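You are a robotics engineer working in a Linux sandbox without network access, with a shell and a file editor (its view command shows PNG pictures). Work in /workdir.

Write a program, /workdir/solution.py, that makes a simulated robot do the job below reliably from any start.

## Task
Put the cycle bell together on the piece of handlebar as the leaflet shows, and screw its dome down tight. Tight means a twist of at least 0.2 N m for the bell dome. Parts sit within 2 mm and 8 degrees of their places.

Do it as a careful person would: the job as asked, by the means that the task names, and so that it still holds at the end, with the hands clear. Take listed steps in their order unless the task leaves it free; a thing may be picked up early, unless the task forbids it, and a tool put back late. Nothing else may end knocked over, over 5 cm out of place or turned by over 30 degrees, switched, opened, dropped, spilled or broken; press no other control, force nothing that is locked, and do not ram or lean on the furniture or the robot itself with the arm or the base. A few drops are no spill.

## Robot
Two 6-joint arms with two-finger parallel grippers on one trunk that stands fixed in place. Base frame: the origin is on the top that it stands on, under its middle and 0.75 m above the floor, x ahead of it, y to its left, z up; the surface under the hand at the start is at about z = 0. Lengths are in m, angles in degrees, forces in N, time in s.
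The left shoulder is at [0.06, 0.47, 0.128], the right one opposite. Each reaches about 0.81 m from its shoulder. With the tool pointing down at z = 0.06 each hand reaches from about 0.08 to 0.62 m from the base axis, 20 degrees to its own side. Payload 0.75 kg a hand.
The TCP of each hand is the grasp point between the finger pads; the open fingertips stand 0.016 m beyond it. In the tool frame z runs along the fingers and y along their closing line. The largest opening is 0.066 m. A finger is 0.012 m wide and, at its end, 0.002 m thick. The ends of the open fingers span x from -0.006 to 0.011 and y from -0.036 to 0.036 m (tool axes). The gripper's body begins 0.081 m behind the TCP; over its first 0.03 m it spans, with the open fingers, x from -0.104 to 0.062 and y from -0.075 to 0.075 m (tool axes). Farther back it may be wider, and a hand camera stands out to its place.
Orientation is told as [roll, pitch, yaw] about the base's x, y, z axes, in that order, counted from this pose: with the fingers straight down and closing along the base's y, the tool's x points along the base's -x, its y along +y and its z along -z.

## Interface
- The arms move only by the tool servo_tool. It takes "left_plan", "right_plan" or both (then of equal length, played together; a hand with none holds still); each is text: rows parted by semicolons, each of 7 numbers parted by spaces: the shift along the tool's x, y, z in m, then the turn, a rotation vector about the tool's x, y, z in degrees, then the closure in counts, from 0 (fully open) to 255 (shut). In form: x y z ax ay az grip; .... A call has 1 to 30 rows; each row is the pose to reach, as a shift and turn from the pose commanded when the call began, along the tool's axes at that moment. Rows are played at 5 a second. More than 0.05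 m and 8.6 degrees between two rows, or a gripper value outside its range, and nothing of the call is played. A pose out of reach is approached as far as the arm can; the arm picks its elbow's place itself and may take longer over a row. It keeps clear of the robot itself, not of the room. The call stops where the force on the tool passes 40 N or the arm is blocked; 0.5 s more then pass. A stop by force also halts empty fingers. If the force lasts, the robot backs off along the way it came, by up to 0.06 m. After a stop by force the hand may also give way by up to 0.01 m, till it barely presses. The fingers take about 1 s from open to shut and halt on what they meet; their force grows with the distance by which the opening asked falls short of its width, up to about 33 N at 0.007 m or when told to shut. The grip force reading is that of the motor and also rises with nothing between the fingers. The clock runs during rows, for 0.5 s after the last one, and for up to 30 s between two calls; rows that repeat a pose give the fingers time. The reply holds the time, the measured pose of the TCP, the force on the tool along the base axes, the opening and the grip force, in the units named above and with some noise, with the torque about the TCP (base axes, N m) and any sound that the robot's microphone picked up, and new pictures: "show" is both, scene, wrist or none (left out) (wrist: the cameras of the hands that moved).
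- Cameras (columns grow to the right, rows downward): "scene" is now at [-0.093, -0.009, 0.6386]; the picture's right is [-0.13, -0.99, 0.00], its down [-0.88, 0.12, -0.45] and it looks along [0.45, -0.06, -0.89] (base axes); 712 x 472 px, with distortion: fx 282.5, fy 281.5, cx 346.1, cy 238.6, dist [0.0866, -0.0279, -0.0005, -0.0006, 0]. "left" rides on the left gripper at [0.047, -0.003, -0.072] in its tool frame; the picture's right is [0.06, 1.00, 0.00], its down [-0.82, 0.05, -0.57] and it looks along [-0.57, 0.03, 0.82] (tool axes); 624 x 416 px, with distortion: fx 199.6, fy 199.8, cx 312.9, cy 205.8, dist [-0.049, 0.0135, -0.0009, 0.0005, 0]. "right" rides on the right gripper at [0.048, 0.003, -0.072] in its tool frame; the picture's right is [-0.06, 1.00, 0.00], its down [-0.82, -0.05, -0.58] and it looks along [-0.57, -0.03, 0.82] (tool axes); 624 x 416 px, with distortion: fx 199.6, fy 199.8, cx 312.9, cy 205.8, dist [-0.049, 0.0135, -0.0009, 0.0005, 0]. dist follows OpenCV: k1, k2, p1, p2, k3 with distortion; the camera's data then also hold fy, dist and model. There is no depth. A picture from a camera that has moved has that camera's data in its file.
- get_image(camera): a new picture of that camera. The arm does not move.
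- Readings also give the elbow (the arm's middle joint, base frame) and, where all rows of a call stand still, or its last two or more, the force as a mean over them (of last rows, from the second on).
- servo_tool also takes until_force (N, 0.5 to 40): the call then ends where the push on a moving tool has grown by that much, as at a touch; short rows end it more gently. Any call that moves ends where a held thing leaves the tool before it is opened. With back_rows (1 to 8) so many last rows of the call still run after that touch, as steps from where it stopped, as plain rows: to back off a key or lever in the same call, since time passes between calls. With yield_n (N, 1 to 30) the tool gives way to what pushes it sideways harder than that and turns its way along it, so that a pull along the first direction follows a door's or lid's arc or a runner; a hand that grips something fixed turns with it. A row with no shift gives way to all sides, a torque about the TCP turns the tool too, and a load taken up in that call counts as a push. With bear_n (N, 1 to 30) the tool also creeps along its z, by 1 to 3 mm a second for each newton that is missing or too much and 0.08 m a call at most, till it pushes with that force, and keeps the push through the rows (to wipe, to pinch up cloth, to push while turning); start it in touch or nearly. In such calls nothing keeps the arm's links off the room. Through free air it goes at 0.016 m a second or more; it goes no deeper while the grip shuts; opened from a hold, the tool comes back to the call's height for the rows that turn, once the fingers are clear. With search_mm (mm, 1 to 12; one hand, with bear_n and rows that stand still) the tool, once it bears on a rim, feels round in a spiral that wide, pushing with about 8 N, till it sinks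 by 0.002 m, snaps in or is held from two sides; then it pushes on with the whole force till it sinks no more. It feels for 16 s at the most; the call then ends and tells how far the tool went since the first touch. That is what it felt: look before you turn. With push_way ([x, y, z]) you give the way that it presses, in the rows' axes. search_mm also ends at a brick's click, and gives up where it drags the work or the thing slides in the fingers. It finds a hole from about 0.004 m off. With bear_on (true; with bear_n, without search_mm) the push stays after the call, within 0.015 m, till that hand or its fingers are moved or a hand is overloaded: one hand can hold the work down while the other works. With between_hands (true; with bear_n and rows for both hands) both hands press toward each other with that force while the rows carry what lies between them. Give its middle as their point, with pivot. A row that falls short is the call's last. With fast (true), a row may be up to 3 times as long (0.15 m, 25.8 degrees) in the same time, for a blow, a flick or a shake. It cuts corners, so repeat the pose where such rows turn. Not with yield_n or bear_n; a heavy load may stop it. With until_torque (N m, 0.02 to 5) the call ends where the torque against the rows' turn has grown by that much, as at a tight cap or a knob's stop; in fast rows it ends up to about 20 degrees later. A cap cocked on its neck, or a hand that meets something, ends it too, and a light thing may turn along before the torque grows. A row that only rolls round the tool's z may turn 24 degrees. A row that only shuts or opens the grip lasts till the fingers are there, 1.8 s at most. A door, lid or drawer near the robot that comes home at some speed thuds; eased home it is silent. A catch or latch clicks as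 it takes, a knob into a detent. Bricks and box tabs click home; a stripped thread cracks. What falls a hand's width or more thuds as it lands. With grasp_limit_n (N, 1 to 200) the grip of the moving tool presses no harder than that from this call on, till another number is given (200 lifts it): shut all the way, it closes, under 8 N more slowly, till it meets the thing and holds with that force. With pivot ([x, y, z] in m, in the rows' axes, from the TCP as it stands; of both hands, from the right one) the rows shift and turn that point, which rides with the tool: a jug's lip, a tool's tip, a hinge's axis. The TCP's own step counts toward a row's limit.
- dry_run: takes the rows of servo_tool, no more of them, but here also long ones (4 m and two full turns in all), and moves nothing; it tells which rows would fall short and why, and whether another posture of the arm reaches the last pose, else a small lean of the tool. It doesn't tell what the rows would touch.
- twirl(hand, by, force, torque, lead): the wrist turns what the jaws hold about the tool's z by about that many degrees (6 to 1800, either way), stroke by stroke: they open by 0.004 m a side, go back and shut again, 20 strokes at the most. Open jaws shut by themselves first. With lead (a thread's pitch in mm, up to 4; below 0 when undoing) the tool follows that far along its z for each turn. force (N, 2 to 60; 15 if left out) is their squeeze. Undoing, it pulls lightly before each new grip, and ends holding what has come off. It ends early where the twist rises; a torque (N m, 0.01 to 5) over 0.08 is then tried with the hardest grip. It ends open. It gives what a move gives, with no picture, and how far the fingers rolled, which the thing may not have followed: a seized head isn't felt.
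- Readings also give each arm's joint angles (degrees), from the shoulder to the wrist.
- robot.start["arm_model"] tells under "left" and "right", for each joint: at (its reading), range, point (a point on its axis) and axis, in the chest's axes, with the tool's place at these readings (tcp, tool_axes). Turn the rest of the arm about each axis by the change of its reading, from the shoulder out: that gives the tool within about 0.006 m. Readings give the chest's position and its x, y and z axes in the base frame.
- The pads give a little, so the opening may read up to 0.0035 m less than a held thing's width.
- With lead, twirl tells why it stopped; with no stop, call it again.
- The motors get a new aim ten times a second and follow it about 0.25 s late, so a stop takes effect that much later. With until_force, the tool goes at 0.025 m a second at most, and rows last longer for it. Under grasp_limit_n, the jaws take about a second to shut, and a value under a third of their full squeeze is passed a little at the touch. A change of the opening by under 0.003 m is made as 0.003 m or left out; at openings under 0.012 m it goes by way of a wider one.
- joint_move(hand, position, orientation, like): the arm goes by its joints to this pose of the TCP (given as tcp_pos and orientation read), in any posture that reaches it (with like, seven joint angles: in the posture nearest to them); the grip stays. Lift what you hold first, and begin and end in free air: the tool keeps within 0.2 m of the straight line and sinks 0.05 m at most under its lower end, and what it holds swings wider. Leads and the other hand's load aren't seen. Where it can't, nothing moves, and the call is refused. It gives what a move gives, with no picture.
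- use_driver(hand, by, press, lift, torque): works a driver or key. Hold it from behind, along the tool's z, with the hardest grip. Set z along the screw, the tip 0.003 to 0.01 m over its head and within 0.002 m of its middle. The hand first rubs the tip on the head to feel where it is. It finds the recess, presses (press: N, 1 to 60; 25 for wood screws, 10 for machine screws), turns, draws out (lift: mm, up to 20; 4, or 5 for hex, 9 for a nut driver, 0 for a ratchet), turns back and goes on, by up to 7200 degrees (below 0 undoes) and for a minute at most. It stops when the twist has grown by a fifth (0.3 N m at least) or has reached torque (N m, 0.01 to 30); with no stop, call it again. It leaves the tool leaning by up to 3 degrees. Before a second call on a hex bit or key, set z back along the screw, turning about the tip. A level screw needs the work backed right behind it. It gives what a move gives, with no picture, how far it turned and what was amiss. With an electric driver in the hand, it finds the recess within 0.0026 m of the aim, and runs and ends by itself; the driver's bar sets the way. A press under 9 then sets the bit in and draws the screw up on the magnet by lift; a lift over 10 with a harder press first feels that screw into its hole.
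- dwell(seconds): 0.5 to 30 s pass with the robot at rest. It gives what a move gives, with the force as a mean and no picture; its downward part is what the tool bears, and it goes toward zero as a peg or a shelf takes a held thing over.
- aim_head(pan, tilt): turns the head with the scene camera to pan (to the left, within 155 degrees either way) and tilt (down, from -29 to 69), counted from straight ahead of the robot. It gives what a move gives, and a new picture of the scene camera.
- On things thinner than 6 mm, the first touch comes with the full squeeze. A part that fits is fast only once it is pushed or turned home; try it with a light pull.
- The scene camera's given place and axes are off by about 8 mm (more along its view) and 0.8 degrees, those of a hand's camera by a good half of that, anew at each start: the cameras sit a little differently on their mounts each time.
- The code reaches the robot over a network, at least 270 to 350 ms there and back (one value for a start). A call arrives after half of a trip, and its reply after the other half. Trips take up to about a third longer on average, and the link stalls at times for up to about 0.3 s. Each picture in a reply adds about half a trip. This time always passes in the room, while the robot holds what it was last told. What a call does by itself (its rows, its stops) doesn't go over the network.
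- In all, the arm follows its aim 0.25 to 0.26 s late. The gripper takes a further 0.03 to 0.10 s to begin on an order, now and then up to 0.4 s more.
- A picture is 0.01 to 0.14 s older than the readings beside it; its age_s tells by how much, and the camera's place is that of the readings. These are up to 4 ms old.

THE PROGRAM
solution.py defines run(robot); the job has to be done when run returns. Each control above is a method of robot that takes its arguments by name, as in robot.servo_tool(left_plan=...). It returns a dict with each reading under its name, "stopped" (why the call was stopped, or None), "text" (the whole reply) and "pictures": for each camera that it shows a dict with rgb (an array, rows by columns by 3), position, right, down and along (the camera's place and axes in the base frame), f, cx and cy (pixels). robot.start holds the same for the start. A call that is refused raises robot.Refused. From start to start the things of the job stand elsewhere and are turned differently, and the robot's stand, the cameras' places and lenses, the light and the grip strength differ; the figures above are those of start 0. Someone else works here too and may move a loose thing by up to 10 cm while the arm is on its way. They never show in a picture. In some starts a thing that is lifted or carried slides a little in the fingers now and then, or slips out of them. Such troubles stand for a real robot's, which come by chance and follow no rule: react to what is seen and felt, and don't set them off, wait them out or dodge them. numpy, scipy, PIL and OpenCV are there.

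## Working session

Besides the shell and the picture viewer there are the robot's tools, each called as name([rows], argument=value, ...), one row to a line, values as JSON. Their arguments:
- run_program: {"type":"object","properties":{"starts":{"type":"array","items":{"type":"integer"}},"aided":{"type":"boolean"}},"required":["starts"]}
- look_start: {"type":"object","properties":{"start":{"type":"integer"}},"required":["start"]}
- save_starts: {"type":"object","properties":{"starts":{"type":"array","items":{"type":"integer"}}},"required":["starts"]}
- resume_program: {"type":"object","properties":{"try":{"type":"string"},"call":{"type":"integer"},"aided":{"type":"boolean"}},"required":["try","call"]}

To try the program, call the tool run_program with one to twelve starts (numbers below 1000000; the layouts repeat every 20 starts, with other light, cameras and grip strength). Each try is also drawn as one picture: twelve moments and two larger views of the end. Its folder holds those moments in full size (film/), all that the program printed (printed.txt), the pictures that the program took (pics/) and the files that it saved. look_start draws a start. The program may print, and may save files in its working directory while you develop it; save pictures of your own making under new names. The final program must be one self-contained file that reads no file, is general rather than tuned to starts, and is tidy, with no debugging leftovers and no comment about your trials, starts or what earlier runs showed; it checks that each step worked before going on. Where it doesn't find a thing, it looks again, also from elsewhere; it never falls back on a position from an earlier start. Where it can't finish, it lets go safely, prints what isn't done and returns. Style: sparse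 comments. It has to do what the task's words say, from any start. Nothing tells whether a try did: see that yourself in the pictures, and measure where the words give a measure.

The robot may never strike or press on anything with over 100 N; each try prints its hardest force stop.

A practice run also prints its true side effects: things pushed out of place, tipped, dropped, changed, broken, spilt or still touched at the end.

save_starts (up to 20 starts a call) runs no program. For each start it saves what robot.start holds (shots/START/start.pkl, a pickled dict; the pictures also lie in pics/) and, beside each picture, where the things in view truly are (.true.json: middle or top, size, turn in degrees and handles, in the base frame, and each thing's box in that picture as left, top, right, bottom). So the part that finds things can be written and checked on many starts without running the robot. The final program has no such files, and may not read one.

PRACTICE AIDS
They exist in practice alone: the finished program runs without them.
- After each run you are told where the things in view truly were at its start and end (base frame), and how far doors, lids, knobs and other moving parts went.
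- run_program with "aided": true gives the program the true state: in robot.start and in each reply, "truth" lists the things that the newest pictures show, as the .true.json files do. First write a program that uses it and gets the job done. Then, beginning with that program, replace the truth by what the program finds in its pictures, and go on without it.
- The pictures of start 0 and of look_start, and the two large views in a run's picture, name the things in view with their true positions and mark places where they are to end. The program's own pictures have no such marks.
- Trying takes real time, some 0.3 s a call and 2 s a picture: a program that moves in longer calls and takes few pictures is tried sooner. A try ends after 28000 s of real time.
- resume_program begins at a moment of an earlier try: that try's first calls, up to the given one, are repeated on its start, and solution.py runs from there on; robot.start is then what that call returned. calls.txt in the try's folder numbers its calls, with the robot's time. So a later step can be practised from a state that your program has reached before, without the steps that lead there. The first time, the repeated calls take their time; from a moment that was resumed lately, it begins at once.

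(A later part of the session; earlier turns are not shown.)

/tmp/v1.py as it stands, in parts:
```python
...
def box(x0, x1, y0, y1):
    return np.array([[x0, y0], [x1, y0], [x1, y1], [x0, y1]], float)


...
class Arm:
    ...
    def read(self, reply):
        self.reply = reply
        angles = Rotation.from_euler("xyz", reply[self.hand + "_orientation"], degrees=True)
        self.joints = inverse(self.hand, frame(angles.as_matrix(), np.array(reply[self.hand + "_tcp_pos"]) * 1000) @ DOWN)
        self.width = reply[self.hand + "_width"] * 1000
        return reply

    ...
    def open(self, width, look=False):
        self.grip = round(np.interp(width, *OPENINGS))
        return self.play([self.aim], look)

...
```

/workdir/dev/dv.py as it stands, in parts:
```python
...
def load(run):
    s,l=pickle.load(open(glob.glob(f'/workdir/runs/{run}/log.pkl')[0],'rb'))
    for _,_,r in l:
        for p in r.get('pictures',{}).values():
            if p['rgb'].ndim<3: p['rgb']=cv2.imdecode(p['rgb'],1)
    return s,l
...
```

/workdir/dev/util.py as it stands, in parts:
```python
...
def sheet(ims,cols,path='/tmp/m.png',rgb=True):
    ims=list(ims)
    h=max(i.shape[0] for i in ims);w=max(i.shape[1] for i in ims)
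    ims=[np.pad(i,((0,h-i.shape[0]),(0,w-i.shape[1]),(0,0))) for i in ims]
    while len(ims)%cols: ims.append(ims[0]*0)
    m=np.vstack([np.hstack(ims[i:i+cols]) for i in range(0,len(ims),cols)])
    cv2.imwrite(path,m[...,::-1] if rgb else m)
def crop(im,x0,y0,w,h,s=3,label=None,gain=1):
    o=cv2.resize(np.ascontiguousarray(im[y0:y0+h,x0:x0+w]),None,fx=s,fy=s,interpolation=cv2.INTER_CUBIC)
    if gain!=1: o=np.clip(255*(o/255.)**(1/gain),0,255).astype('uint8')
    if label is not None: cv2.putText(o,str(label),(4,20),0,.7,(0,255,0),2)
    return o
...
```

run_program(starts=[122,123,124,126,127,128,129,130,131,132,133,136], aided=true)

```text
start 122: the program ran to its end; ended at 501 s after 199 calls; force stops 0; side effects: none; picture: runs/017_start122/film.png
truly, at the start (base frame, m): red thumb lever middle [0.184, 0.078, 0.008], turned 133.0 degrees; cream gear wheel middle [0.404, 0.088, 0.005], turned -111.0 degrees; blue gear bridge middle [0.253, -0.1, 0.003], turned -110.0 degrees; bell striker middle [0.344, 0.172, 0.011], turned 21.0 degrees; bell dome middle [0.331, -0.267, 0.015], turned 38.0 degrees; striker rest middle [0.285, -0.18, 0.01], turned -90.0 degrees; bell leaflet middle [0.531, 0.069, 0.133], turned -91.0 degrees
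truly, at the end (base frame, m): red thumb lever middle [0.301, 0.027, 0.054], turned -89.0 degrees; bell dome middle [0.325, 0.03, 0.068], turned -97.0 degrees; striker rest middle [0.285, -0.18, 0.01], turned -90.0 degrees; scrap tray middle [0.32, 0.57, 0.013], turned -90.0 degrees; new seal middle [0.23, 0.65, 0.007], turned -90.0 degrees; cracked seal middle [0.415, 0.64, 0.007], turned -90.0 degrees; bell leaflet middle [0.531, 0.069, 0.133], turned -91.0 degrees
calls 199 pics 85 t 500.9 cpu 33

start 123: the program ran to its end; ended at 523 s after 209 calls; force stops 0; side effects: none; picture: runs/017_start123/film.png
truly, at the start (base frame, m): red thumb lever middle [0.26, 0.124, 0.008], turned -165.0 degrees; cream gear wheel middle [0.311, 0.085, 0.005], turned -25.0 degrees; blue gear bridge middle [0.193, -0.028, 0.003], turned -32.0 degrees; bell striker middle [0.213, -0.149, 0.011], turned -153.0 degrees; bell dome middle [0.123, -0.173, 0.015], turned 127.0 degrees; striker rest middle [0.235, -0.23, 0.01], turned -90.0 degrees; bell leaflet middle [0.52, -0.078, 0.133], turned -89.0 degrees
truly, at the end (base frame, m): red thumb lever middle [0.251, -0.022, 0.054], turned -103.0 degrees; cream gear wheel middle [0.275, -0.035, 0.051], turned -5.0 degrees; blue gear bridge middle [0.265, -0.028, 0.06], turned -35.0 degrees; bell striker middle [0.275, -0.02, 0.06], turned 90.0 degrees; bell dome middle [0.275, -0.02, 0.068], turned 97.0 degrees; scrap tray middle [0.27, 0.52, 0.013], turned -90.0 degrees; striker rest middle [0.235, -0.23, 0.01], turned -90.0 degrees; new seal middle [0.18, 0.6, 0.007], turned -90.0 degrees; cracked seal middle [0.365, 0.59, 0.007], turned -90.0 degrees; bell leaflet middle [0.52, -0.078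, 0.133], turned -89.0 degrees
trouble: the striker is not where it was seen
calls 209 pics 94 t 522.4 cpu 37

start 124: the program ran to its end; ended at 493 s after 202 calls; force stops 0; side effects: none; picture: runs/017_start124/film.png
truly, at the start (base frame, m): red thumb lever middle [0.274, 0.089, 0.008], turned 63.0 degrees; cream gear wheel middle [0.481, -0.018, 0.005], turned 26.0 degrees; blue gear bridge middle [0.441, -0.083, 0.003], turned -78.0 degrees; bell striker middle [0.485, 0.083, 0.011], turned 27.0 degrees; bell dome middle [0.214, -0.072, 0.015], turned 37.0 degrees; striker rest middle [0.335, -0.18, 0.01], turned -90.0 degrees; bell leaflet middle [0.644, 0.005, 0.133], turned -90.0 degrees
truly, at the end (base frame, m): red thumb lever middle [0.351, 0.027, 0.054], turned -89.0 degrees; bell dome middle [0.375, 0.03, 0.068], turned 33.0 degrees; striker rest middle [0.335, -0.18, 0.01], turned -90.0 degrees; scrap tray middle [0.37, 0.57, 0.013], turned -90.0 degrees; new seal middle [0.28, 0.65, 0.007], turned -90.0 degrees; cracked seal middle [0.465, 0.64, 0.007], turned -90.0 degrees
calls 202 pics 88 t 493.2 cpu 32

start 126: the program ran to its end; ended at 221 s after 80 calls; force stops 0; side effects: none; picture: runs/017_start126/film.png
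truly, at the start (base frame, m): red thumb lever middle [0.358, -0.091, 0.008], turned -4.0 degrees; cream gear wheel middle [0.15, 0.075, 0.005], turned -156.0 degrees; blue gear bridge middle [0.358, -0.215, 0.003], turned -75.0 degrees; bell striker middle [0.087, -0.058, 0.011], turned -83.0 degrees; bell dome middle [0.347, -0.306, 0.015], turned -140.0 degrees; cracked seal middle [0.365, 0.54, 0.007], turned -90.0 degrees; striker rest middle [0.235, -0.28, 0.01], turned -90.0 degrees; scrap tray middle [0.27, 0.47, 0.013], turned -90.0 degrees; pump leaflet middle [0.539, 0.66, 0.133], turned -90.0 degrees; bell leaflet middle [0.533, -0.052, 0.133], turned -87.0 degrees
truly, at the end (base frame, m): red thumb lever middle [0.251, -0.073, 0.054], turned -88.0 degrees; cream gear wheel middle [0.22, 0.017, 0.008], turned -142.0 degrees; blue gear bridge middle [0.358, -0.215, 0.003], turned -75.0 degrees; bell striker middle [0.087, -0.058, 0.011], turned -83.0 degrees; bell dome middle [0.347, -0.306, 0.015], turned -140.0 degrees; scrap tray middle [0.27, 0.47, 0.013], turned -90.0 degrees; new seal middle [0.18, 0.55, 0.007], turned -90.0 degrees; cracked seal middle [0.365, 0.54, 0.007], turned -90.0 degrees; bell leaflet middle [0.533, -0.052, 0.133], turned -87.0 degrees; striker rest middle [0.235, -0.28, 0.01], turned -90.0 degrees; pump leaflet middle [0.539, 0.66, 0.133], turned -90.0 degrees
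trouble: the gear wheel is not in the fingers
trouble: the right hand was stopped on its way: stopped in row 6 (right hand): the held thing left the tool; the commanded pose is now the measured one
trouble: the gear wheel is not where it was seen
trouble: the gear wheel is not where it was seen
calls 80 pics 33 t 220.8 cpu 27

start 127: the program ran to its end; ended at 264 s after 79 calls; force stops 0; side effects: none; picture: runs/017_start127/film.png
truly, at the start (base frame, m): red thumb lever middle [0.448, 0.25, 0.008], turned -163.0 degrees; cream gear wheel middle [0.256, 0.14, 0.005], turned 74.0 degrees; blue gear bridge middle [0.462, -0.124, 0.003], turned -80.0 degrees; bell striker middle [0.391, -0.257, 0.011], turned -129.0 degrees; bell dome middle [0.276, -0.029, 0.015], turned -173.0 degrees; striker rest middle [0.335, -0.18, 0.01], turned -90.0 degrees; bell leaflet middle [0.629, -0.026, 0.133], turned -92.0 degrees
truly, at the end (base frame, m): red thumb lever middle [0.374, 0.017, 0.05], turned -176.0 degrees; cream gear wheel middle [0.256, 0.14, 0.005], turned 74.0 degrees; blue gear bridge middle [0.462, -0.124, 0.003], turned -80.0 degrees; bell striker middle [0.391, -0.257, 0.011], turned -129.0 degrees; bell dome middle [0.276, -0.029, 0.015], turned -173.0 degrees; striker rest middle [0.335, -0.18, 0.01], turned -90.0 degrees; scrap tray middle [0.37, 0.57, 0.013], turned -90.0 degrees; new seal middle [0.28, 0.65, 0.007], turned -90.0 degrees; cracked seal middle [0.465, 0.64, 0.007], turned -90.0 degrees
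trouble: the thumb lever has moved
trouble: the thumb lever is not in the fingers
trouble: the thumb lever is not where it was seen
trouble: the thumb lever was not found
calls 79 pics 47 t 263.8 cpu 31

start 128: the program ran to its end; ended at 376 s after 127 calls; force stops 1, the hardest at 41 N; side effects: bell lever is still touched; picture: runs/017_start128/film.png
truly, at the start (base frame, m): red thumb lever middle [0.258, 0.02, 0.008], turned 115.0 degrees; cream gear wheel middle [0.475, -0.019, 0.005], turned -16.0 degrees; blue gear bridge middle [0.324, 0.011, 0.003], turned -93.0 degrees; bell striker middle [0.477, 0.025, 0.011], turned -151.0 degrees; bell dome middle [0.385, 0.163, 0.015], turned -40.0 degrees; striker rest middle [0.335, -0.18, 0.01], turned -90.0 degrees; bell leaflet middle [0.637, -0.006, 0.133], turned -88.0 degrees
truly, at the end (base frame, m): red thumb lever middle [0.351, 0.029, 0.054], turned -114.0 degrees; cream gear wheel middle [0.375, 0.015, 0.051], turned -108.0 degrees; blue gear bridge middle [0.325, 0.012, 0.003], turned -94.0 degrees; bell dome middle [0.385, 0.163, 0.015], turned -40.0 degrees; striker rest middle [0.335, -0.18, 0.01], turned -90.0 degrees; bell leaflet middle [0.637, -0.006, 0.133], turned -88.0 degrees
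trouble: the gear bridge is not in the fingers
trouble: the gear bridge is not in the fingers
trouble: the gear bridge is not in the fingers
trouble: the gear bridge is not in the fingers
calls 127 pics 48 t 376.1 cpu 29

start 129: the program ran to its end; ended at 211 s after 63 calls; force stops 0; side effects: none; picture: runs/017_start129/film.png
truly, at the start (base frame, m): red thumb lever middle [0.452, 0.127, 0.008], turned 49.0 degrees; cream gear wheel middle [0.464, -0.07, 0.005], turned -43.0 degrees; blue gear bridge middle [0.338, -0.165, 0.003], turned -62.0 degrees; bell striker middle [0.276, 0.014, 0.011], turned -61.0 degrees; bell dome middle [0.216, -0.076, 0.015], turned 40.0 degrees; striker rest middle [0.335, -0.23, 0.01], turned -90.0 degrees; bell leaflet middle [0.639, -0.02, 0.133], turned -90.0 degrees
truly, at the end (base frame, m): red thumb lever middle [0.452, 0.127, 0.008], turned 49.0 degrees; cream gear wheel middle [0.464, -0.07, 0.005], turned -43.0 degrees; blue gear bridge middle [0.338, -0.165, 0.003], turned -62.0 degrees; bell striker middle [0.276, 0.014, 0.011], turned -61.0 degrees; bell dome middle [0.216, -0.076, 0.015], turned 40.0 degrees; bell leaflet middle [0.639, -0.02, 0.133], turned -90.0 degrees; striker rest middle [0.335, -0.23, 0.01], turned -90.0 degrees; scrap tray middle [0.37, 0.52, 0.013], turned -90.0 degrees
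trouble: the thumb lever is not where it was seen
trouble: the thumb lever is not where it was seen
trouble: the thumb lever is not where it was seen
trouble: the thumb lever is not where it was seen
calls 63 pics 32 t 211.2 cpu 30

start 130: the program ran to its end; ended at 542 s after 212 calls; force stops 0; side effects: none; picture: runs/017_start130/film.png
truly, at the start (base frame, m): red thumb lever middle [0.188, -0.147, 0.008], turned 41.0 degrees; cream gear wheel middle [0.275, 0.183, 0.005], turned -119.0 degrees; blue gear bridge middle [0.242, -0.107, 0.003], turned -71.0 degrees; bell striker middle [0.284, -0.038, 0.011], turned 38.0 degrees; bell dome middle [0.015, -0.151, 0.015], turned 100.0 degrees; bell leaflet middle [0.449, -0.011, 0.133], turned -90.0 degrees; striker rest middle [0.185, -0.23, 0.01], turned -90.0 degrees
truly, at the end (base frame, m): red thumb lever middle [0.201, -0.023, 0.054], turned -89.0 degrees; cream gear wheel middle [0.225, -0.034, 0.051], turned -102.0 degrees; blue gear bridge middle [0.215, -0.028, 0.06], turned 146.0 degrees; bell striker middle [0.225, -0.02, 0.06], turned -90.0 degrees; bell dome middle [0.225, -0.02, 0.068], turned 71.0 degrees; scrap tray middle [0.22, 0.52, 0.013], turned -90.0 degrees; striker rest middle [0.185, -0.23, 0.01], turned -90.0 degrees; cracked seal middle [0.315, 0.59, 0.007], turned -90.0 degrees; new seal middle [0.13, 0.6, 0.007], turned -90.0 degrees; bell leaflet middle [0.449, -0.011, 0.133], turned -90.0 degrees; pump leaflet middle [0.488, 0.71, 0.133], turned -90.0 degrees
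calls 212 pics 91 t 542.2 cpu 39

start 131: the program ran to its end; ended at 336 s after 94 calls; force stops 0; side effects: none; picture: runs/017_start131/film.png
truly, at the start (base frame, m): red thumb lever middle [0.261, 0.229, 0.008], turned -62.0 degrees; cream gear wheel middle [0.211, -0.118, 0.005], turned 39.0 degrees; blue gear bridge middle [0.285, -0.017, 0.003], turned -107.0 degrees; bell striker middle [0.172, 0.095, 0.011], turned 82.0 degrees; bell dome middle [0.021, 0.147, 0.015], turned 39.0 degrees; bell leaflet middle [0.463, 0.069, 0.133], turned -94.0 degrees; striker rest middle [0.185, -0.18, 0.01], turned -90.0 degrees
truly, at the end (base frame, m): red thumb lever middle [0.22, 0.027, 0.055], turned -164.0 degrees; cream gear wheel middle [0.211, -0.118, 0.005], turned 39.0 degrees; blue gear bridge middle [0.285, -0.017, 0.003], turned -107.0 degrees; bell striker middle [0.172, 0.095, 0.011], turned 82.0 degrees; bell dome middle [0.021, 0.147, 0.015], turned 39.0 degrees; striker rest middle [0.185, -0.18, 0.01], turned -90.0 degrees; scrap tray middle [0.22, 0.57, 0.013], turned -90.0 degrees; cracked seal middle [0.315, 0.64, 0.007], turned -90.0 degrees; new seal middle [0.13, 0.65, 0.007], turned -90.0 degrees; bell leaflet middle [0.463, 0.069, 0.133], turned -94.0 degrees
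trouble: the thumb lever is not in the fingers
trouble: the thumb lever is not where it was seen
trouble: the right hand was stopped on its way: stopped in row 8 (right hand): the arm was blocked; the commanded pose is now the measured one
trouble: the right hand was stopped on its way: stopped in row 8 (right hand): the arm was blocked (upper arm on something outside); the commanded pose is now the measured one
calls 94 pics 53 t 335.5 cpu 34

start 132: the program ran to its end; ended at 524 s after 204 calls; force stops 0; side effects: none; picture: runs/017_start132/film.png
truly, at the start (base frame, m): red thumb lever middle [0.215, -0.029, 0.008], turned 91.0 degrees; cream gear wheel middle [0.39, -0.005, 0.005], turned 101.0 degrees; blue gear bridge middle [0.267, -0.139, 0.003], turned -63.0 degrees; bell striker middle [0.395, -0.084, 0.011], turned -66.0 degrees; bell dome middle [0.402, 0.09, 0.015], turned -25.0 degrees; striker rest middle [0.285, -0.23, 0.01], turned -90.0 degrees; bell leaflet middle [0.589, -0.02, 0.133], turned -90.0 degrees
truly, at the end (base frame, m): red thumb lever middle [0.301, -0.023, 0.054], turned -90.0 degrees; bell dome middle [0.325, -0.02, 0.068], turned -36.0 degrees; striker rest middle [0.285, -0.23, 0.01], turned -90.0 degrees; scrap tray middle [0.32, 0.52, 0.013], turned -90.0 degrees; new seal middle [0.23, 0.6, 0.007], turned -90.0 degrees; cracked seal middle [0.415, 0.59, 0.007], turned -90.0 degrees
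trouble: the thumb lever has moved
calls 204 pics 82 t 523.5 cpu 35

start 133: the program ran to its end; ended at 498 s after 200 calls; force stops 0; side effects: none; picture: runs/017_start133/film.png
truly, at the start (base frame, m): red thumb lever middle [0.159, 0.106, 0.008], turned 138.0 degrees; cream gear wheel middle [0.444, -0.174, 0.005], turned 77.0 degrees; blue gear bridge middle [0.389, 0.031, 0.003], turned -108.0 degrees; bell striker middle [0.417, 0.166, 0.011], turned -159.0 degrees; bell dome middle [0.255, -0.043, 0.015], turned 49.0 degrees; striker rest middle [0.285, -0.18, 0.01], turned -90.0 degrees; bell leaflet middle [0.591, 0.036, 0.133], turned -88.0 degrees
truly, at the end (base frame, m): red thumb lever middle [0.301, 0.027, 0.054], turned -90.0 degrees; bell dome middle [0.325, 0.03, 0.068], turned 57.0 degrees; striker rest middle [0.285, -0.18, 0.01], turned -90.0 degrees; scrap tray middle [0.32, 0.57, 0.013], turned -90.0 degrees; new seal middle [0.23, 0.65, 0.007], turned -90.0 degrees; cracked seal middle [0.415, 0.64, 0.007], turned -90.0 degrees
calls 200 pics 91 t 498.2 cpu 33

start 136: the program ran to its end; ended at 449 s after 150 calls; force stops 7, the hardest at 47 N; side effects: bell gear is still touched; picture: runs/017_start136/film.png
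truly, at the start (base frame, m): red thumb lever middle [0.506, -0.072, 0.008], turned -60.0 degrees; cream gear wheel middle [0.369, 0.156, 0.005], turned -79.0 degrees; blue gear bridge middle [0.3, -0.229, 0.003], turned -44.0 degrees; bell striker middle [0.168, -0.172, 0.011], turned 10.0 degrees; bell dome middle [0.143, -0.06, 0.015], turned 23.0 degrees; striker rest middle [0.335, -0.33, 0.01], turned -90.0 degrees; bell leaflet middle [0.649, -0.205, 0.133], turned -90.0 degrees
truly, at the end (base frame, m): red thumb lever middle [0.351, -0.124, 0.054], turned -84.0 degrees; cream gear wheel middle [0.375, -0.141, 0.073], turned -43.0 degrees; blue gear bridge middle [0.3, -0.229, 0.003], turned -44.0 degrees; bell striker middle [0.168, -0.172, 0.011], turned 10.0 degrees; bell dome middle [0.143, -0.06, 0.015], turned 23.0 degrees; striker rest middle [0.335, -0.33, 0.01], turned -90.0 degrees; scrap tray middle [0.37, 0.42, 0.013], turned -90.0 degrees; new seal middle [0.28, 0.5, 0.007], turned -90.0 degrees; bell leaflet middle [0.649, -0.205, 0.133], turned -90.0 degrees; cracked seal middle [0.465, 0.49, 0.007], turned -90.0 degrees
trouble: the gear wheel does not go onto its pin
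calls 150 pics 129 t 448.9 cpu 30
```

```bash
cd /workdir; for k in 126 127 131; do echo "#### $k"; grep -v "sees\|calib\|  sight" runs/017_start$k/notes.txt | cut -c1-200 | grep -B9 -A3 -m1 "left the tool\|not in the fingers"; done; grep -c SLID runs/017*/notes.txt
```

```text
#### 126
[32]  plan right final 0.29 Grip(yaw=0, depth=5, width=18, cost=0) lean 0.00 yaws 75.00 -62.46 [270.05 -86.02]
[35]  plan right final 0.29 Grip(yaw=0, depth=5, width=18, cost=0) lean 0.00 yaws 75.00 -62.46 [270.05 -86.02]
[37]   refit [ 0.08 -0.38 -0.43  0.01  0.01  0.  ] 0.78 at [145.47  74.32  -0.5 ]
[38]   refit [ 0.24  0.31 -0.24 -0.    0.01 -0.  ] 0.78 at [145.24  74.64  -0.74]
[39]   at [0.99 0.82 2.16]
[40]   at [ 0.71 -0.29 -1.3 ]
[41]   at [-0.5  -1.29 -1.19]
[42]   at [1.61 2.03 3.16]
[44]   width 0.00 21.80
[44] TROUBLE the gear wheel is not in the fingers
[46] ===== gear wheel
[49]  plan right final 0.29 Grip(yaw=0, depth=5, width=18, cost=0) lean 0.00 yaws 75.00 -62.46 [270.05 -86.02]
[52]  plan right final 0.29 Grip(yaw=0, depth=5, width=18, cost=0) lean 0.00 yaws 75.00 -62.46 [270.05 -86.02]
#### 127
[22]  plan left final 0.20 Grip(yaw=0, depth=5, width=8.7, cost=0.0) lean 0.00 yaws -12.32 -6.98 [347.47  17.33]
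[24]   refit [-0.4  -0.25  0.18 -0.02 -0.02  0.  ] 0.77 at [421.45 193.88   0.19]
[25]   refit [-0.42  0.11 -0.    0.01  0.01 -0.44] 0.71 at [421.07 194.08   0.18]
[26]   at [-0.8  -0.37 -0.23]
[28]   width 7.60 22.00
[29]    held [-0.75 -0.06 -0.55  0.08 -0.16  0.14] 0.62 loose [-0.76 -0.08 -0.76  0.15 -0.64  0.18] 0.64
[30]    held [-0.89  0.06 -0.36  0.    0.04  0.01] 0.06 loose [ -2.38  -0.05   0.1   -0.41   0.37 -18.22] 0.61
[30]    SLID
[30]   offset [ 9.73 10.   26.61] [ 1.88  0.59 19.19] over entry 9.61 [-3.2, 13.7, -2.0]
[31] STOPPED stopped in row 8 (left hand): the held thing left the tool; the commanded pose is now the measured one
[31] TROUBLE the thumb lever is not in the fingers
[33] ===== thumb lever
[35]  plan left final 0.20 Grip(yaw=0, depth=5, width=8.7, cost=0.0) lean 0.00 yaws -12.32 -6.98 [347.47  17.33]
#### 131
[26]    held [-0.84  0.04 -0.6   0.01 -0.55  0.78] 0.10 loose [-1.27  0.03 -0.32  0.09 -0.69  0.75] 0.11
[26]   offset [-2.93 -1.74 19.39] [-0.42 -0.3  -0.8 ] over entry 2.39 [-0.2, -4.2, -0.2]
[27]    held [ 0.66 -0.03  0.42 -0.    0.2  -0.74] 0.07 loose [-3.61 -0.05 -1.02  0.1  -0.34  3.84] 0.12
[27]   offset [-3.94 -2.3  21.29] [-0.09  0.94  1.38] over entry 4.29 [-4.5, 5.4, -1.0]
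[28]    held [ 0.  0.  0.  0. -0. -0.] 0.00 loose [-3.5   0.01 -1.14  0.01 -0.68  3.94] 0.09
[28]    SLID
[28]   offset [-0.53 -4.9  19.54] [-0.88 -0.2  -4.56] over entry 2.54 [-2.0, -5.8, 0.0]
[29]    held [-0.08  0.01 -0.06 -0.    0.1  -0.19] 0.09 loose [-0.33  0.04 -0.09  0.02  3.34 -3.1 ] 0.11
[29]   offset [-1.11 -1.1  19.82] [-0.07  0.14 -0.27] over entry 2.82 [-3.6, -5.1, -2.9]
[30] STOPPED stopped in row 6 (left hand): the held thing left the tool; the commanded pose is now the measured one
[32] TROUBLE the thumb lever is not in the fingers
[34] ===== thumb lever
[36]  plan left final 0.32 Grip(yaw=0, depth=5, width=8.7, cost=0.0) lean 0.00 yaws 22.61 -5.05 [210.98  27.22]
runs/017_start122/notes.txt:0
runs/017_start123/notes.txt:0
runs/017_start124/notes.txt:1
runs/017_start126/notes.txt:1
runs/017_start127/notes.txt:1
runs/017_start128/notes.txt:0
runs/017_start129/notes.txt:0
runs/017_start130/notes.txt:1
runs/017_start131/notes.txt:3
runs/017_start132/notes.txt:1
runs/017_start133/notes.txt:0
runs/017_start136/notes.txt:12
```

```bash
cd /workdir; echo 129; cat runs/017_start129/notes.txt | cut -c1-150 | head -32; echo 128;  grep -v "sees\|calib\|  sight" runs/017_start128/notes.txt | cut -c1-170 | grep -A42 -m1 "= gear bridge"
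```

```text
129
[3]   sees thumb lever 0.65 [457.74 127.3    0.  ] 136.30 moved 0.00
[3]   sees gear wheel 0.71 [474.98 -72.15  -0.  ] -0.00 moved 0.00
[3]   sees gear bridge 0.74 [ 349.68 -168.41   -0.  ] 117.67 moved 0.00
[3]   sees striker 0.39 [286.19  12.03  -0.  ] 121.34 moved 0.00
[3]   sees dome 0.75 [224.52 -78.38  -0.02] 0.00 moved 0.00
[3]   sees striker rest 0.91 [ 350.61 -235.46   -0.01] 90.64 moved 0.00
[3] ===== thumb lever
[4]   sees thumb lever 0.64 [457.71 127.34   0.  ] 134.41 moved 0.05
[4]   sees gear wheel 0.70 [474.96 -72.23  -0.  ] -0.00 moved 0.07
[4]   sees gear bridge 0.76 [ 349.6  -168.36   -0.  ] 118.17 moved 0.10
[4]   sees striker 0.41 [286.37  12.03   0.  ] 120.43 moved 0.17
[4]   sees dome 0.75 [224.39 -78.47  -0.02] 0.00 moved 0.15
[4]   sees striker rest 0.91 [ 350.65 -235.43   -0.01] 90.95 moved 0.05
[4]  plan left final 2.40 Grip(yaw=340, depth=5, width=8.7, cost=1.0) lean 12.00 yaws 114.41 -25.49 [366.61 -24.5 ]
[8]   calib left [-13.61  12.86  -0.46   1.25   2.27  -0.83] 0.79 356.87
[9]   calib left [-0.28 -0.11 -0.15 -0.19  0.1   0.04] 0.75 319.12
[11]   calib left [ 0.17 -0.23 -0.33  0.01 -0.07 -0.02] 0.71 354.80
[12]   calib left [-0.01 -0.03 -0.06  0.05  0.14  0.04] 0.77 341.80
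[12]   stand [386.95 -17.83] -0.11 offsets [-0.    0.38 -0.48  1.33 -2.11 -0.27]
[15]   sees striker 0.46 [285.65  16.83   0.  ] 118.54 moved 2.08
[15] TROUBLE the thumb lever is not where it was seen
[17] ===== thumb lever
[20]   sees gear wheel 0.70 [476.28 -67.63  -0.  ] -0.00 moved 0.04
[20]   sees gear bridge 0.76 [ 351.09 -163.83   -0.  ] 117.69 moved 0.15
[20]   sees striker 0.42 [287.67  16.62   0.  ] 120.55 moved 2.03
[20]   sees dome 0.78 [225.82 -73.99  -0.02] 0.00 moved 0.11
[20]   sees striker rest 0.91 [ 352.02 -231.03   -0.01] 90.46 moved 0.16
[24]   calib right [-11.94  -6.55   0.07  -0.72   0.62  -0.91] 0.75 359.69
[25]   calib right [-0.22 -0.03  0.03 -0.01 -0.51 -0.27] 0.70 342.33
[27]   calib right [-0.   -0.57 -0.75 -0.18  0.1   0.06] 0.76 315.38
[28]   calib right [-0.03  0.1   0.04  0.02  0.2   0.14] 0.70 356.89
[28]   stand [377.21 -19.13] -0.28 offsets [ 0.   -0.    0.13  0.22 -1.01 -0.77]
128
[52] ===== gear bridge
[54]  plan left final 3.98 Grip(yaw=90, depth=1.5, width=31, cost=0) lean 0.00 yaws 178.05 -122.82 [378.42  26.76]
[58]  plan left final 5.11 Grip(yaw=90, depth=1.5, width=31, cost=0) lean 12.00 yaws -0.90 -122.82 [378.42  26.76]
[61]   refit [-0.43 -0.14 -0.08 -0.01  0.   -0.22] 0.96 at [336.24  16.39  -0.11]
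[62]   refit [-0.13  0.1   0.25 -0.01 -0.    0.18] 0.93 at [336.34  16.51   0.14]
[63]   at [-9.47 -4.53  4.17]
[64]   at [-9.69 -5.05  2.47]
[66]   at [-9.7  -6.14  2.17]
[68]   at [-10.7   -6.16   2.06]
[70]   width 0.00 16.70
[70] TROUBLE the gear bridge is not in the fingers
[72] ===== gear bridge
[74]  plan left final 3.85 Grip(yaw=90, depth=1.5, width=31, cost=0) lean 0.00 yaws 178.16 -122.82 [378.42  26.76]
[78]  plan left final 4.63 Grip(yaw=90, depth=1.5, width=31, cost=0) lean 12.00 yaws -1.63 -122.82 [378.42  26.76]
[81]   refit [-0.49 -0.   -0.15 -0.01  0.01  0.07] 0.98 at [337.33  16.98  -0.17]
[82]   refit [-0.03 -0.19  0.01 -0.01  0.   -0.1 ] 0.95 at [337.14  17.01  -0.16]
[83]   at [-10.92  -2.35   1.87]
[84]   at [-11.18  -5.17   1.4 ]
[85] STOPPED stopped in row 11 (left hand): the force on the tool passed its limit at 41 N (the readings are from after the stop); the commanded pose is now the measured 
[85]   at [-12.28  -5.58   1.29]
[87]   at [-10.68  -5.26   1.7 ]
[89]   width 0.00 17.90
[89] TROUBLE the gear bridge is not in the fingers
[91] ===== gear bridge
[93]  plan left final 4.21 Grip(yaw=90, depth=1.5, width=31, cost=0) lean 12.00 yaws -2.70 -122.82 [378.42  26.76]
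[95]  plan left final 4.51 Grip(yaw=90, depth=1.5, width=31, cost=0) lean 12.00 yaws -1.58 -122.82 [378.42  26.76]
[97]   refit [-0.32 -0.51  0.04 -0.01 -0.01 -0.08] 0.97 at [336.95  17.14   0.02]
[98]   refit [ 0.18  0.23  0.05 -0.01 -0.    0.09] 0.96 at [337.17  16.95   0.07]
[99]   at [-10.84  -8.18   6.69]
[101]   at [-11.86  -5.69  -0.18]
[103]   at [-11.28  -5.35   0.07]
[105]   at [-9.23 -4.79  2.78]
[107]   width 0.00 18.00
[107] TROUBLE the gear bridge is not in the fingers
[109] ===== gear bridge
[111]  plan left final 4.23 Grip(yaw=90, depth=1.5, width=31, cost=0) lean 12.00 yaws -2.10 -122.82 [378.42  26.76]
[113]  plan left final 4.31 Grip(yaw=90, depth=1.5, width=31, cost=0) lean 12.00 yaws -1.79 -122.82 [378.42  26.76]
[115]   refit [ 0.28 -0.17  0.06 -0.01 -0.    0.14] 0.96 at [337.07  16.95   0.05]
[116]   refit [-0.05  0.19 -0.1  -0.01  0.    0.11] 0.95 at [337.26  17.    -0.06]
[117]   at [-10.18  -5.26   6.46]
[119]   at [-11.11  -5.     0.33]
[121]   at [-10.71  -4.9   -0.17]
[123]   at [-10.55  -5.25   0.39]
```

```bash
cd /workdir; grep -v "sees\|calib\|  sight" runs/017_start126/notes.txt | cut -c1-190 | grep -A22 "^\[52\]"; echo; grep -v "sees\|calib\|  sight" runs/017_start131/notes.txt | cut -c1-170 | head -18; cat > /tmp/a.py <<'E'
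exec(open('/workdir/dev/dv.py').read())
ims=[]
def pic(run,i,box=(162,60,300,300)):
    s,l=L.setdefault(run,load(run)) if run not in L else L[run]
    r=l[i-1][2]; c=list(r['pictures'])[0]
    return crop(r['pictures'][c]['rgb'],*box,1 if box[2]>320 else 1,f'{run[-3:]} {i}')
L={}
for run,ii in (('017_start126',(38,56,57,58)),('017_start127',(29,30,31,36)),('017_start131',(23,24,25,26)),('017_start128',(61,62,81,82))):
    s,l=load(run)
    have=[i+1 for i,x in enumerate(l) if x[2].get('pictures')]
    print(run,have[:60])
    for i in ii:
        j=min(have,key=lambda j:abs(j-i)); ims.append(pic(run,j))
sheet(ims,4)
E
python3 /tmp/a.py
```

```text
[52]  plan right final 0.29 Grip(yaw=0, depth=5, width=18, cost=0) lean 0.00 yaws 75.00 -62.46 [270.05 -86.02]
[54]   refit [-0.06  0.12 -0.44 -0.    0.    0.  ] 0.74 at [147.77  74.17  -0.51]
[55]   refit [ 0.47  0.16 -0.24  0.01  0.02 -0.  ] 0.77 at [147.73  74.66  -0.75]
[56]   at [-0.9  -1.83 -1.75]
[57]   at [0.19 1.89 1.85]
[58]   at [2.15 2.28 1.52]
[59]   at [ 0.49 -1.62 -0.75]
[61]   width 16.20 27.50
[62]    held [ 0.54 -0.02  0.2   0.    0.05  0.11] 0.13 loose [ 2.89 -0.03  2.55  0.02  3.38  0.32] 0.66
[62]    SLID
[64] STOPPED stopped in row 6 (right hand): the held thing left the tool; the commanded pose is now the measured one
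[64] REPLY heard thud
[64] TROUBLE the right hand was stopped on its way: stopped in row 6 (right hand): the held thing left the tool; the commanded pose is now the measured one
[66] ===== gear wheel
[68]  plan right final 0.28 Grip(yaw=0, depth=5, width=18, cost=0) lean 0.00 yaws 75.00 -62.46 [270.05 -86.02]
[70] TROUBLE the gear wheel is not where it was seen
[72] ===== gear wheel
[76]  plan right final 0.28 Grip(yaw=0, depth=5, width=18, cost=0) lean 0.00 yaws 75.00 -62.46 [270.05 -86.02]
[78] TROUBLE the gear wheel is not where it was seen

[3] ===== thumb lever
[4]  plan left final 0.32 Grip(yaw=0, depth=5, width=8.7, cost=0.0) lean 0.00 yaws 22.70 -5.32 [200.19  37.19]
[12]   stand [229.95  29.47] 0.75 offsets [ 0.   -0.   -0.08  0.73 -1.32  0.12]
[15]  plan left final 0.32 Grip(yaw=0, depth=5, width=8.7, cost=0.0) lean 0.00 yaws 22.61 -5.05 [210.98  27.22]
[17]   refit [ 0.34  0.32  0.41  0.   -0.01  0.3 ] 0.80 at [270.63 232.13   0.46]
[18]   refit [ 0.07 -0.19  0.52  0.01 -0.05 -0.2 ] 0.76 at [270.77 231.99   0.98]
[19]   at [-0.78  0.41 -1.14]
[21]   width 7.70 27.20
[22]    held [ 0.22  0.12 -0.2  -0.14  0.18 -0.31] 0.69 loose [ 0.55  0.09 -0.76 -0.44  0.81 -0.24] 0.74
[23]    held [-0.45 -0.04 -0.32 -0.01 -0.14 -0.05] 0.14 loose [ -1.39  -0.12   0.63  -0.32  -2.94 -22.04] 0.69
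[23]    SLID
[23]   offset [ 9.43  8.89 26.83] [ 2.01 -3.4  22.75] over entry 9.83 [-0.9, 15.5, 0.0]
[24]    held [ 0.  0.  0. -0. -0.  0.] 0.00 loose [-5.08  0.03 -1.3   0.1   1.39 -4.49] 0.15
[24]    SLID
[24]   offset [ 5.32 -1.6  27.14] [0.72 1.29 4.5 ] over entry 10.14 [-2.0, 10.7, 1.3]
[25]    held [-0.42 -0.07 -0.26  0.   -0.14  0.22] 0.05 loose [-2.63 -0.12 -0.72 -0.12  1.15  0.28] 0.09
[25]   offset [-5.11 -3.63 19.74] [-0.26 -0.16 -1.12] over entry 2.74 [1.6, -4.0, 0.7]
[26]    held [-0.84  0.04 -0.6   0.01 -0.55  0.78] 0.10 loose [-1.27  0.03 -0.32  0.09 -0.69  0.75] 0.11
017_start126 [3, 4, 5, 6, 7, 8, 9, 11, 12, 14, 16, 17, 21, 23, 24, 25, 26, 27, 30, 32, 35, 37, 38, 49, 52, 54, 55, 62, 68, 70, 74, 76, 78]
017_start127 [3, 4, 5, 6, 7, 8, 9, 11, 12, 14, 16, 20, 22, 24, 25, 29, 30, 31, 35, 37, 41, 42, 44, 45, 46, 47, 48, 50, 51, 52, 55, 56, 59, 60, 61, 64, 65, 66, 69, 70, 71, 73, 74, 75, 77, 78, 79]
017_start131 [3, 4, 5, 6, 7, 8, 9, 11, 12, 15, 17, 18, 22, 23, 24, 25, 26, 27, 28, 29, 30, 32, 36, 38, 42, 43, 45, 46, 47, 48, 49, 51, 52, 53, 56, 57, 60, 61, 62, 65, 66, 68, 72, 73, 76, 79, 80, 83, 84, 85, 88, 89, 91]
017_start128 [3, 4, 5, 6, 7, 8, 9, 11, 12, 14, 16, 17, 21, 23, 24, 25, 26, 27, 28, 29, 32, 34, 36, 38, 39, 44, 45, 46, 47, 48, 49, 52, 54, 58, 61, 62, 74, 78, 81, 82, 93, 95, 97, 98, 111, 113, 115, 116]
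```

View /tmp/m.png

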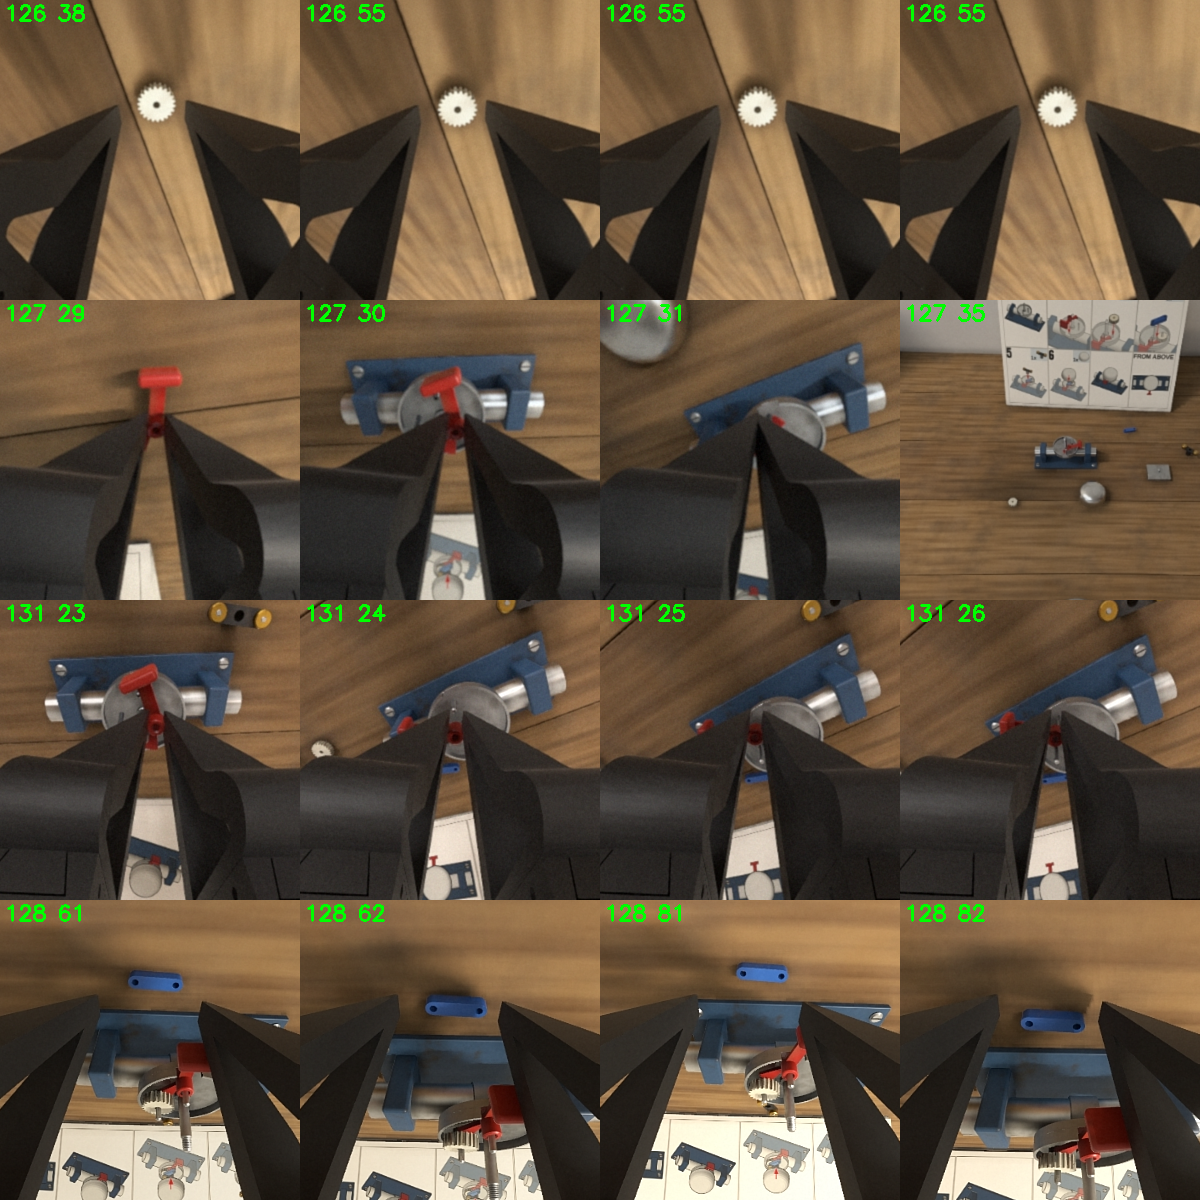

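```bash
cd /workdir; grep "RESULT\|stroke\|====" runs/017_start123/notes.txt | cut -c1-170; echo; grep -v "sees\|calib\|  sight\|  held" runs/017_start136/notes.txt | cut -c1-150 | grep -A34 -m1 "= gear wheel"; cat > /tmp/a.py <<'E'
exec(open('/workdir/dev/dv.py').read())
ims=[]
L={}
for run,ii in (('017_start129',(15,)),('017_start136',(60,66,75)),('017_start123',(150,170,190,205))):
    s,l=load(run)
    have=[i+1 for i,x in enumerate(l) if x[2].get('pictures')]
    for i in ii:
        j=min(have,key=lambda j:abs(j-i)); r=l[j-1][2]; c=list(r['pictures'])[0]
        ims.append(crop(r['pictures'][c]['rgb'],212,90,200,200,2,f'{run[-3:]} {j}') if run[-3:]!='129' else crop(r['pictures'][c]['rgb'],112,0,400,400,1,'129'))
sheet(ims,4)
E
python3 /tmp/a.py
```

```text
[3] ===== thumb lever
[34]   RESULT thumb lever [-0.26  0.21  0.23] [ 0.68 -2.14  0.59] 0.66
[34] ===== gear wheel
[56]   RESULT gear wheel [ 0.07  0.04 -0.45] [-0.41  0.59  0.  ] 0.63
[56] ===== gear bridge
[84]   RESULT gear bridge [-0.2   0.02 -0.34] [-0.88 -0.17  0.18] 0.71
[84] ===== striker
[98] ===== striker
[126]   RESULT striker [ 0.02  0.07 -0.21] [-0.17 -0.22 -0.07] 0.47
[126] ===== dome
[145]   RESULT dome [-0.04 -0.46  0.71] [-0.27  0.26 -0.  ] 0.78
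[155]   stroke 299.58 57.40 15.40 tip [-1.04  1.05 61.87] [-0.12, -0.11, 0.0]
[168]   stroke 599.59 58.50 15.10 tip [-0.66 -0.31 61.46] [0.08, -0.24, 0.05]
[184]   stroke 898.62 57.80 15.90 tip [-0.62  0.67 60.27] [-0.08, -0.15, 0.07]
[197]   stroke 1091.36 57.40 15.20 tip [-0.38  0.36 58.96] [-0.05, -0.03, -0.34]
[208]   RESULT thumb lever [-0.23  1.1   0.82] [-1.07 -0.76 -9.89] 0.69
[208]   RESULT dome [-0.33 -0.07 -1.33] [-0.38 -0.44  0.  ] 0.89

[32] ===== gear wheel
[35]  plan right final 3.18 Grip(yaw=0, depth=5, width=18, cost=0) lean 36.00 yaws 60.00 88.94 [ 378.19 -134.01]
[38]  plan right final 3.18 Grip(yaw=0, depth=5, width=18, cost=0) lean 36.00 yaws 60.00 88.94 [ 378.19 -134.01]
[40]   refit [-0.12 -0.25 -0.86  0.01  0.09 -0.  ] 0.79 at [371.07 154.68  -0.93]
[41]   refit [ 0.46 -0.34 -0.52  0.01  0.05 -0.  ] 0.80 at [371.59 154.91  -1.45]
[42]   at [0.62 0.1  0.17]
[44]   width 15.60 27.80
[45]    SLID
[46]   offset [ 0.52  1.01 36.14] [-1.29 -0.63 -0.31] over entry 19.14 [3.8, 2.8, 0.0]
[47]   offset [ 0.67  0.08 28.49] [-0.22 -0.31 -0.86] over entry 11.49 [-0.5, -1.1, 0.8]
[48]   offset [-1.36 -1.22 19.21] [-0.19  0.04  0.29] over entry 2.21 [0.9, -0.1, 2.5]
[49]   offset [-1.8  -0.97 17.57] [ 0.55 -0.   -0.35] over entry 0.57 [-1.9, -0.9, -0.2]
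[50]   offset [-0.48 -0.51 20.65] [0.37 0.45 0.09] over entry 3.65 [0.2, 0.0, -3.0]
[51]   offset [ 0.84 -0.52 20.05] [-0.27  0.28  0.1 ] over entry 3.05 [3.8, 2.1, -1.6]
[52]   offset [-0.88  0.87 20.35] [-0.05 -0.35  0.2 ] over entry 3.35 [4.1, 2.5, -1.9]
[54]   offset [ 0.83  0.26 16.64] [ 0.24  0.52 -0.94] over entry -0.36 [-2.9, -4.6, 10.2]
[55]    SLID
[55]   offset [ 0.92  6.59 14.45] [-1.93 -1.    1.01] over entry -2.55 [-6.7, -4.3, 20.3]
[56]    SLID
[56]   offset [ 0.8  9.  14.2] [-0.71 -0.99 -0.36] over entry -2.80 [-6.3, -0.3, 25.4]
[57]    SLID
[57]   offset [ 0.59  7.56 14.26] [ 3.05 16.96 -4.02] over entry -2.74 [-7.9, -1.1, 36.4]
[57]   NOT IN
[58]    SLID
[58]   offset [ 0.15  6.54 19.21] [ 1.23 19.85 -2.04] over entry 2.21 [0.9, 9.6, -6.6]
[59]   offset [ 4.58 -4.23 24.06] [ 0.33  0.14 -1.45] over entry 7.06 [0.8, 0.8, 2.4]
[60]   offset [ 0.75 -1.14 22.43] [-0.87 -0.15  0.12] over entry 5.43 [-1.9, -4.1, 1.0]
[61]   offset [ 1.1  -1.41 21.04] [ 0.48  0.07 -0.3 ] over entry 4.04 [-2.9, -6.9, 3.4]
[62]   offset [ 1.49 -1.08 20.91] [-0.25 -0.15 -0.02] over entry 3.91 [0.7, -7.4, 7.3]
[63]   offset [ 1.9  -1.15 21.  ] [-0.34  0.09 -0.46] over entry 4.00 [5.2, -5.2, 0.9]
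[64]   offset [ 1.67 -0.82 20.93] [-0.18  0.22 -0.51] over entry 3.93 [-1.2, -9.3, 4.6]
[66]   offset [ 3.12 -0.81 20.9 ] [-0.18 -1.46 -0.39] over entry 3.90 [-2.7, -17.5, 16.3]
[67]   offset [ 5.74  5.99 13.45] [-0.93 -1.71 -1.6 ] over entry -3.55 [4.4, -6.8, 21.0]
[68]    SLID
[68]   offset [5.76 1.03 8.31] [  5.32 -16.75  -2.5 ] over entry -8.69 [6.9, 4.6, 21.1]
```

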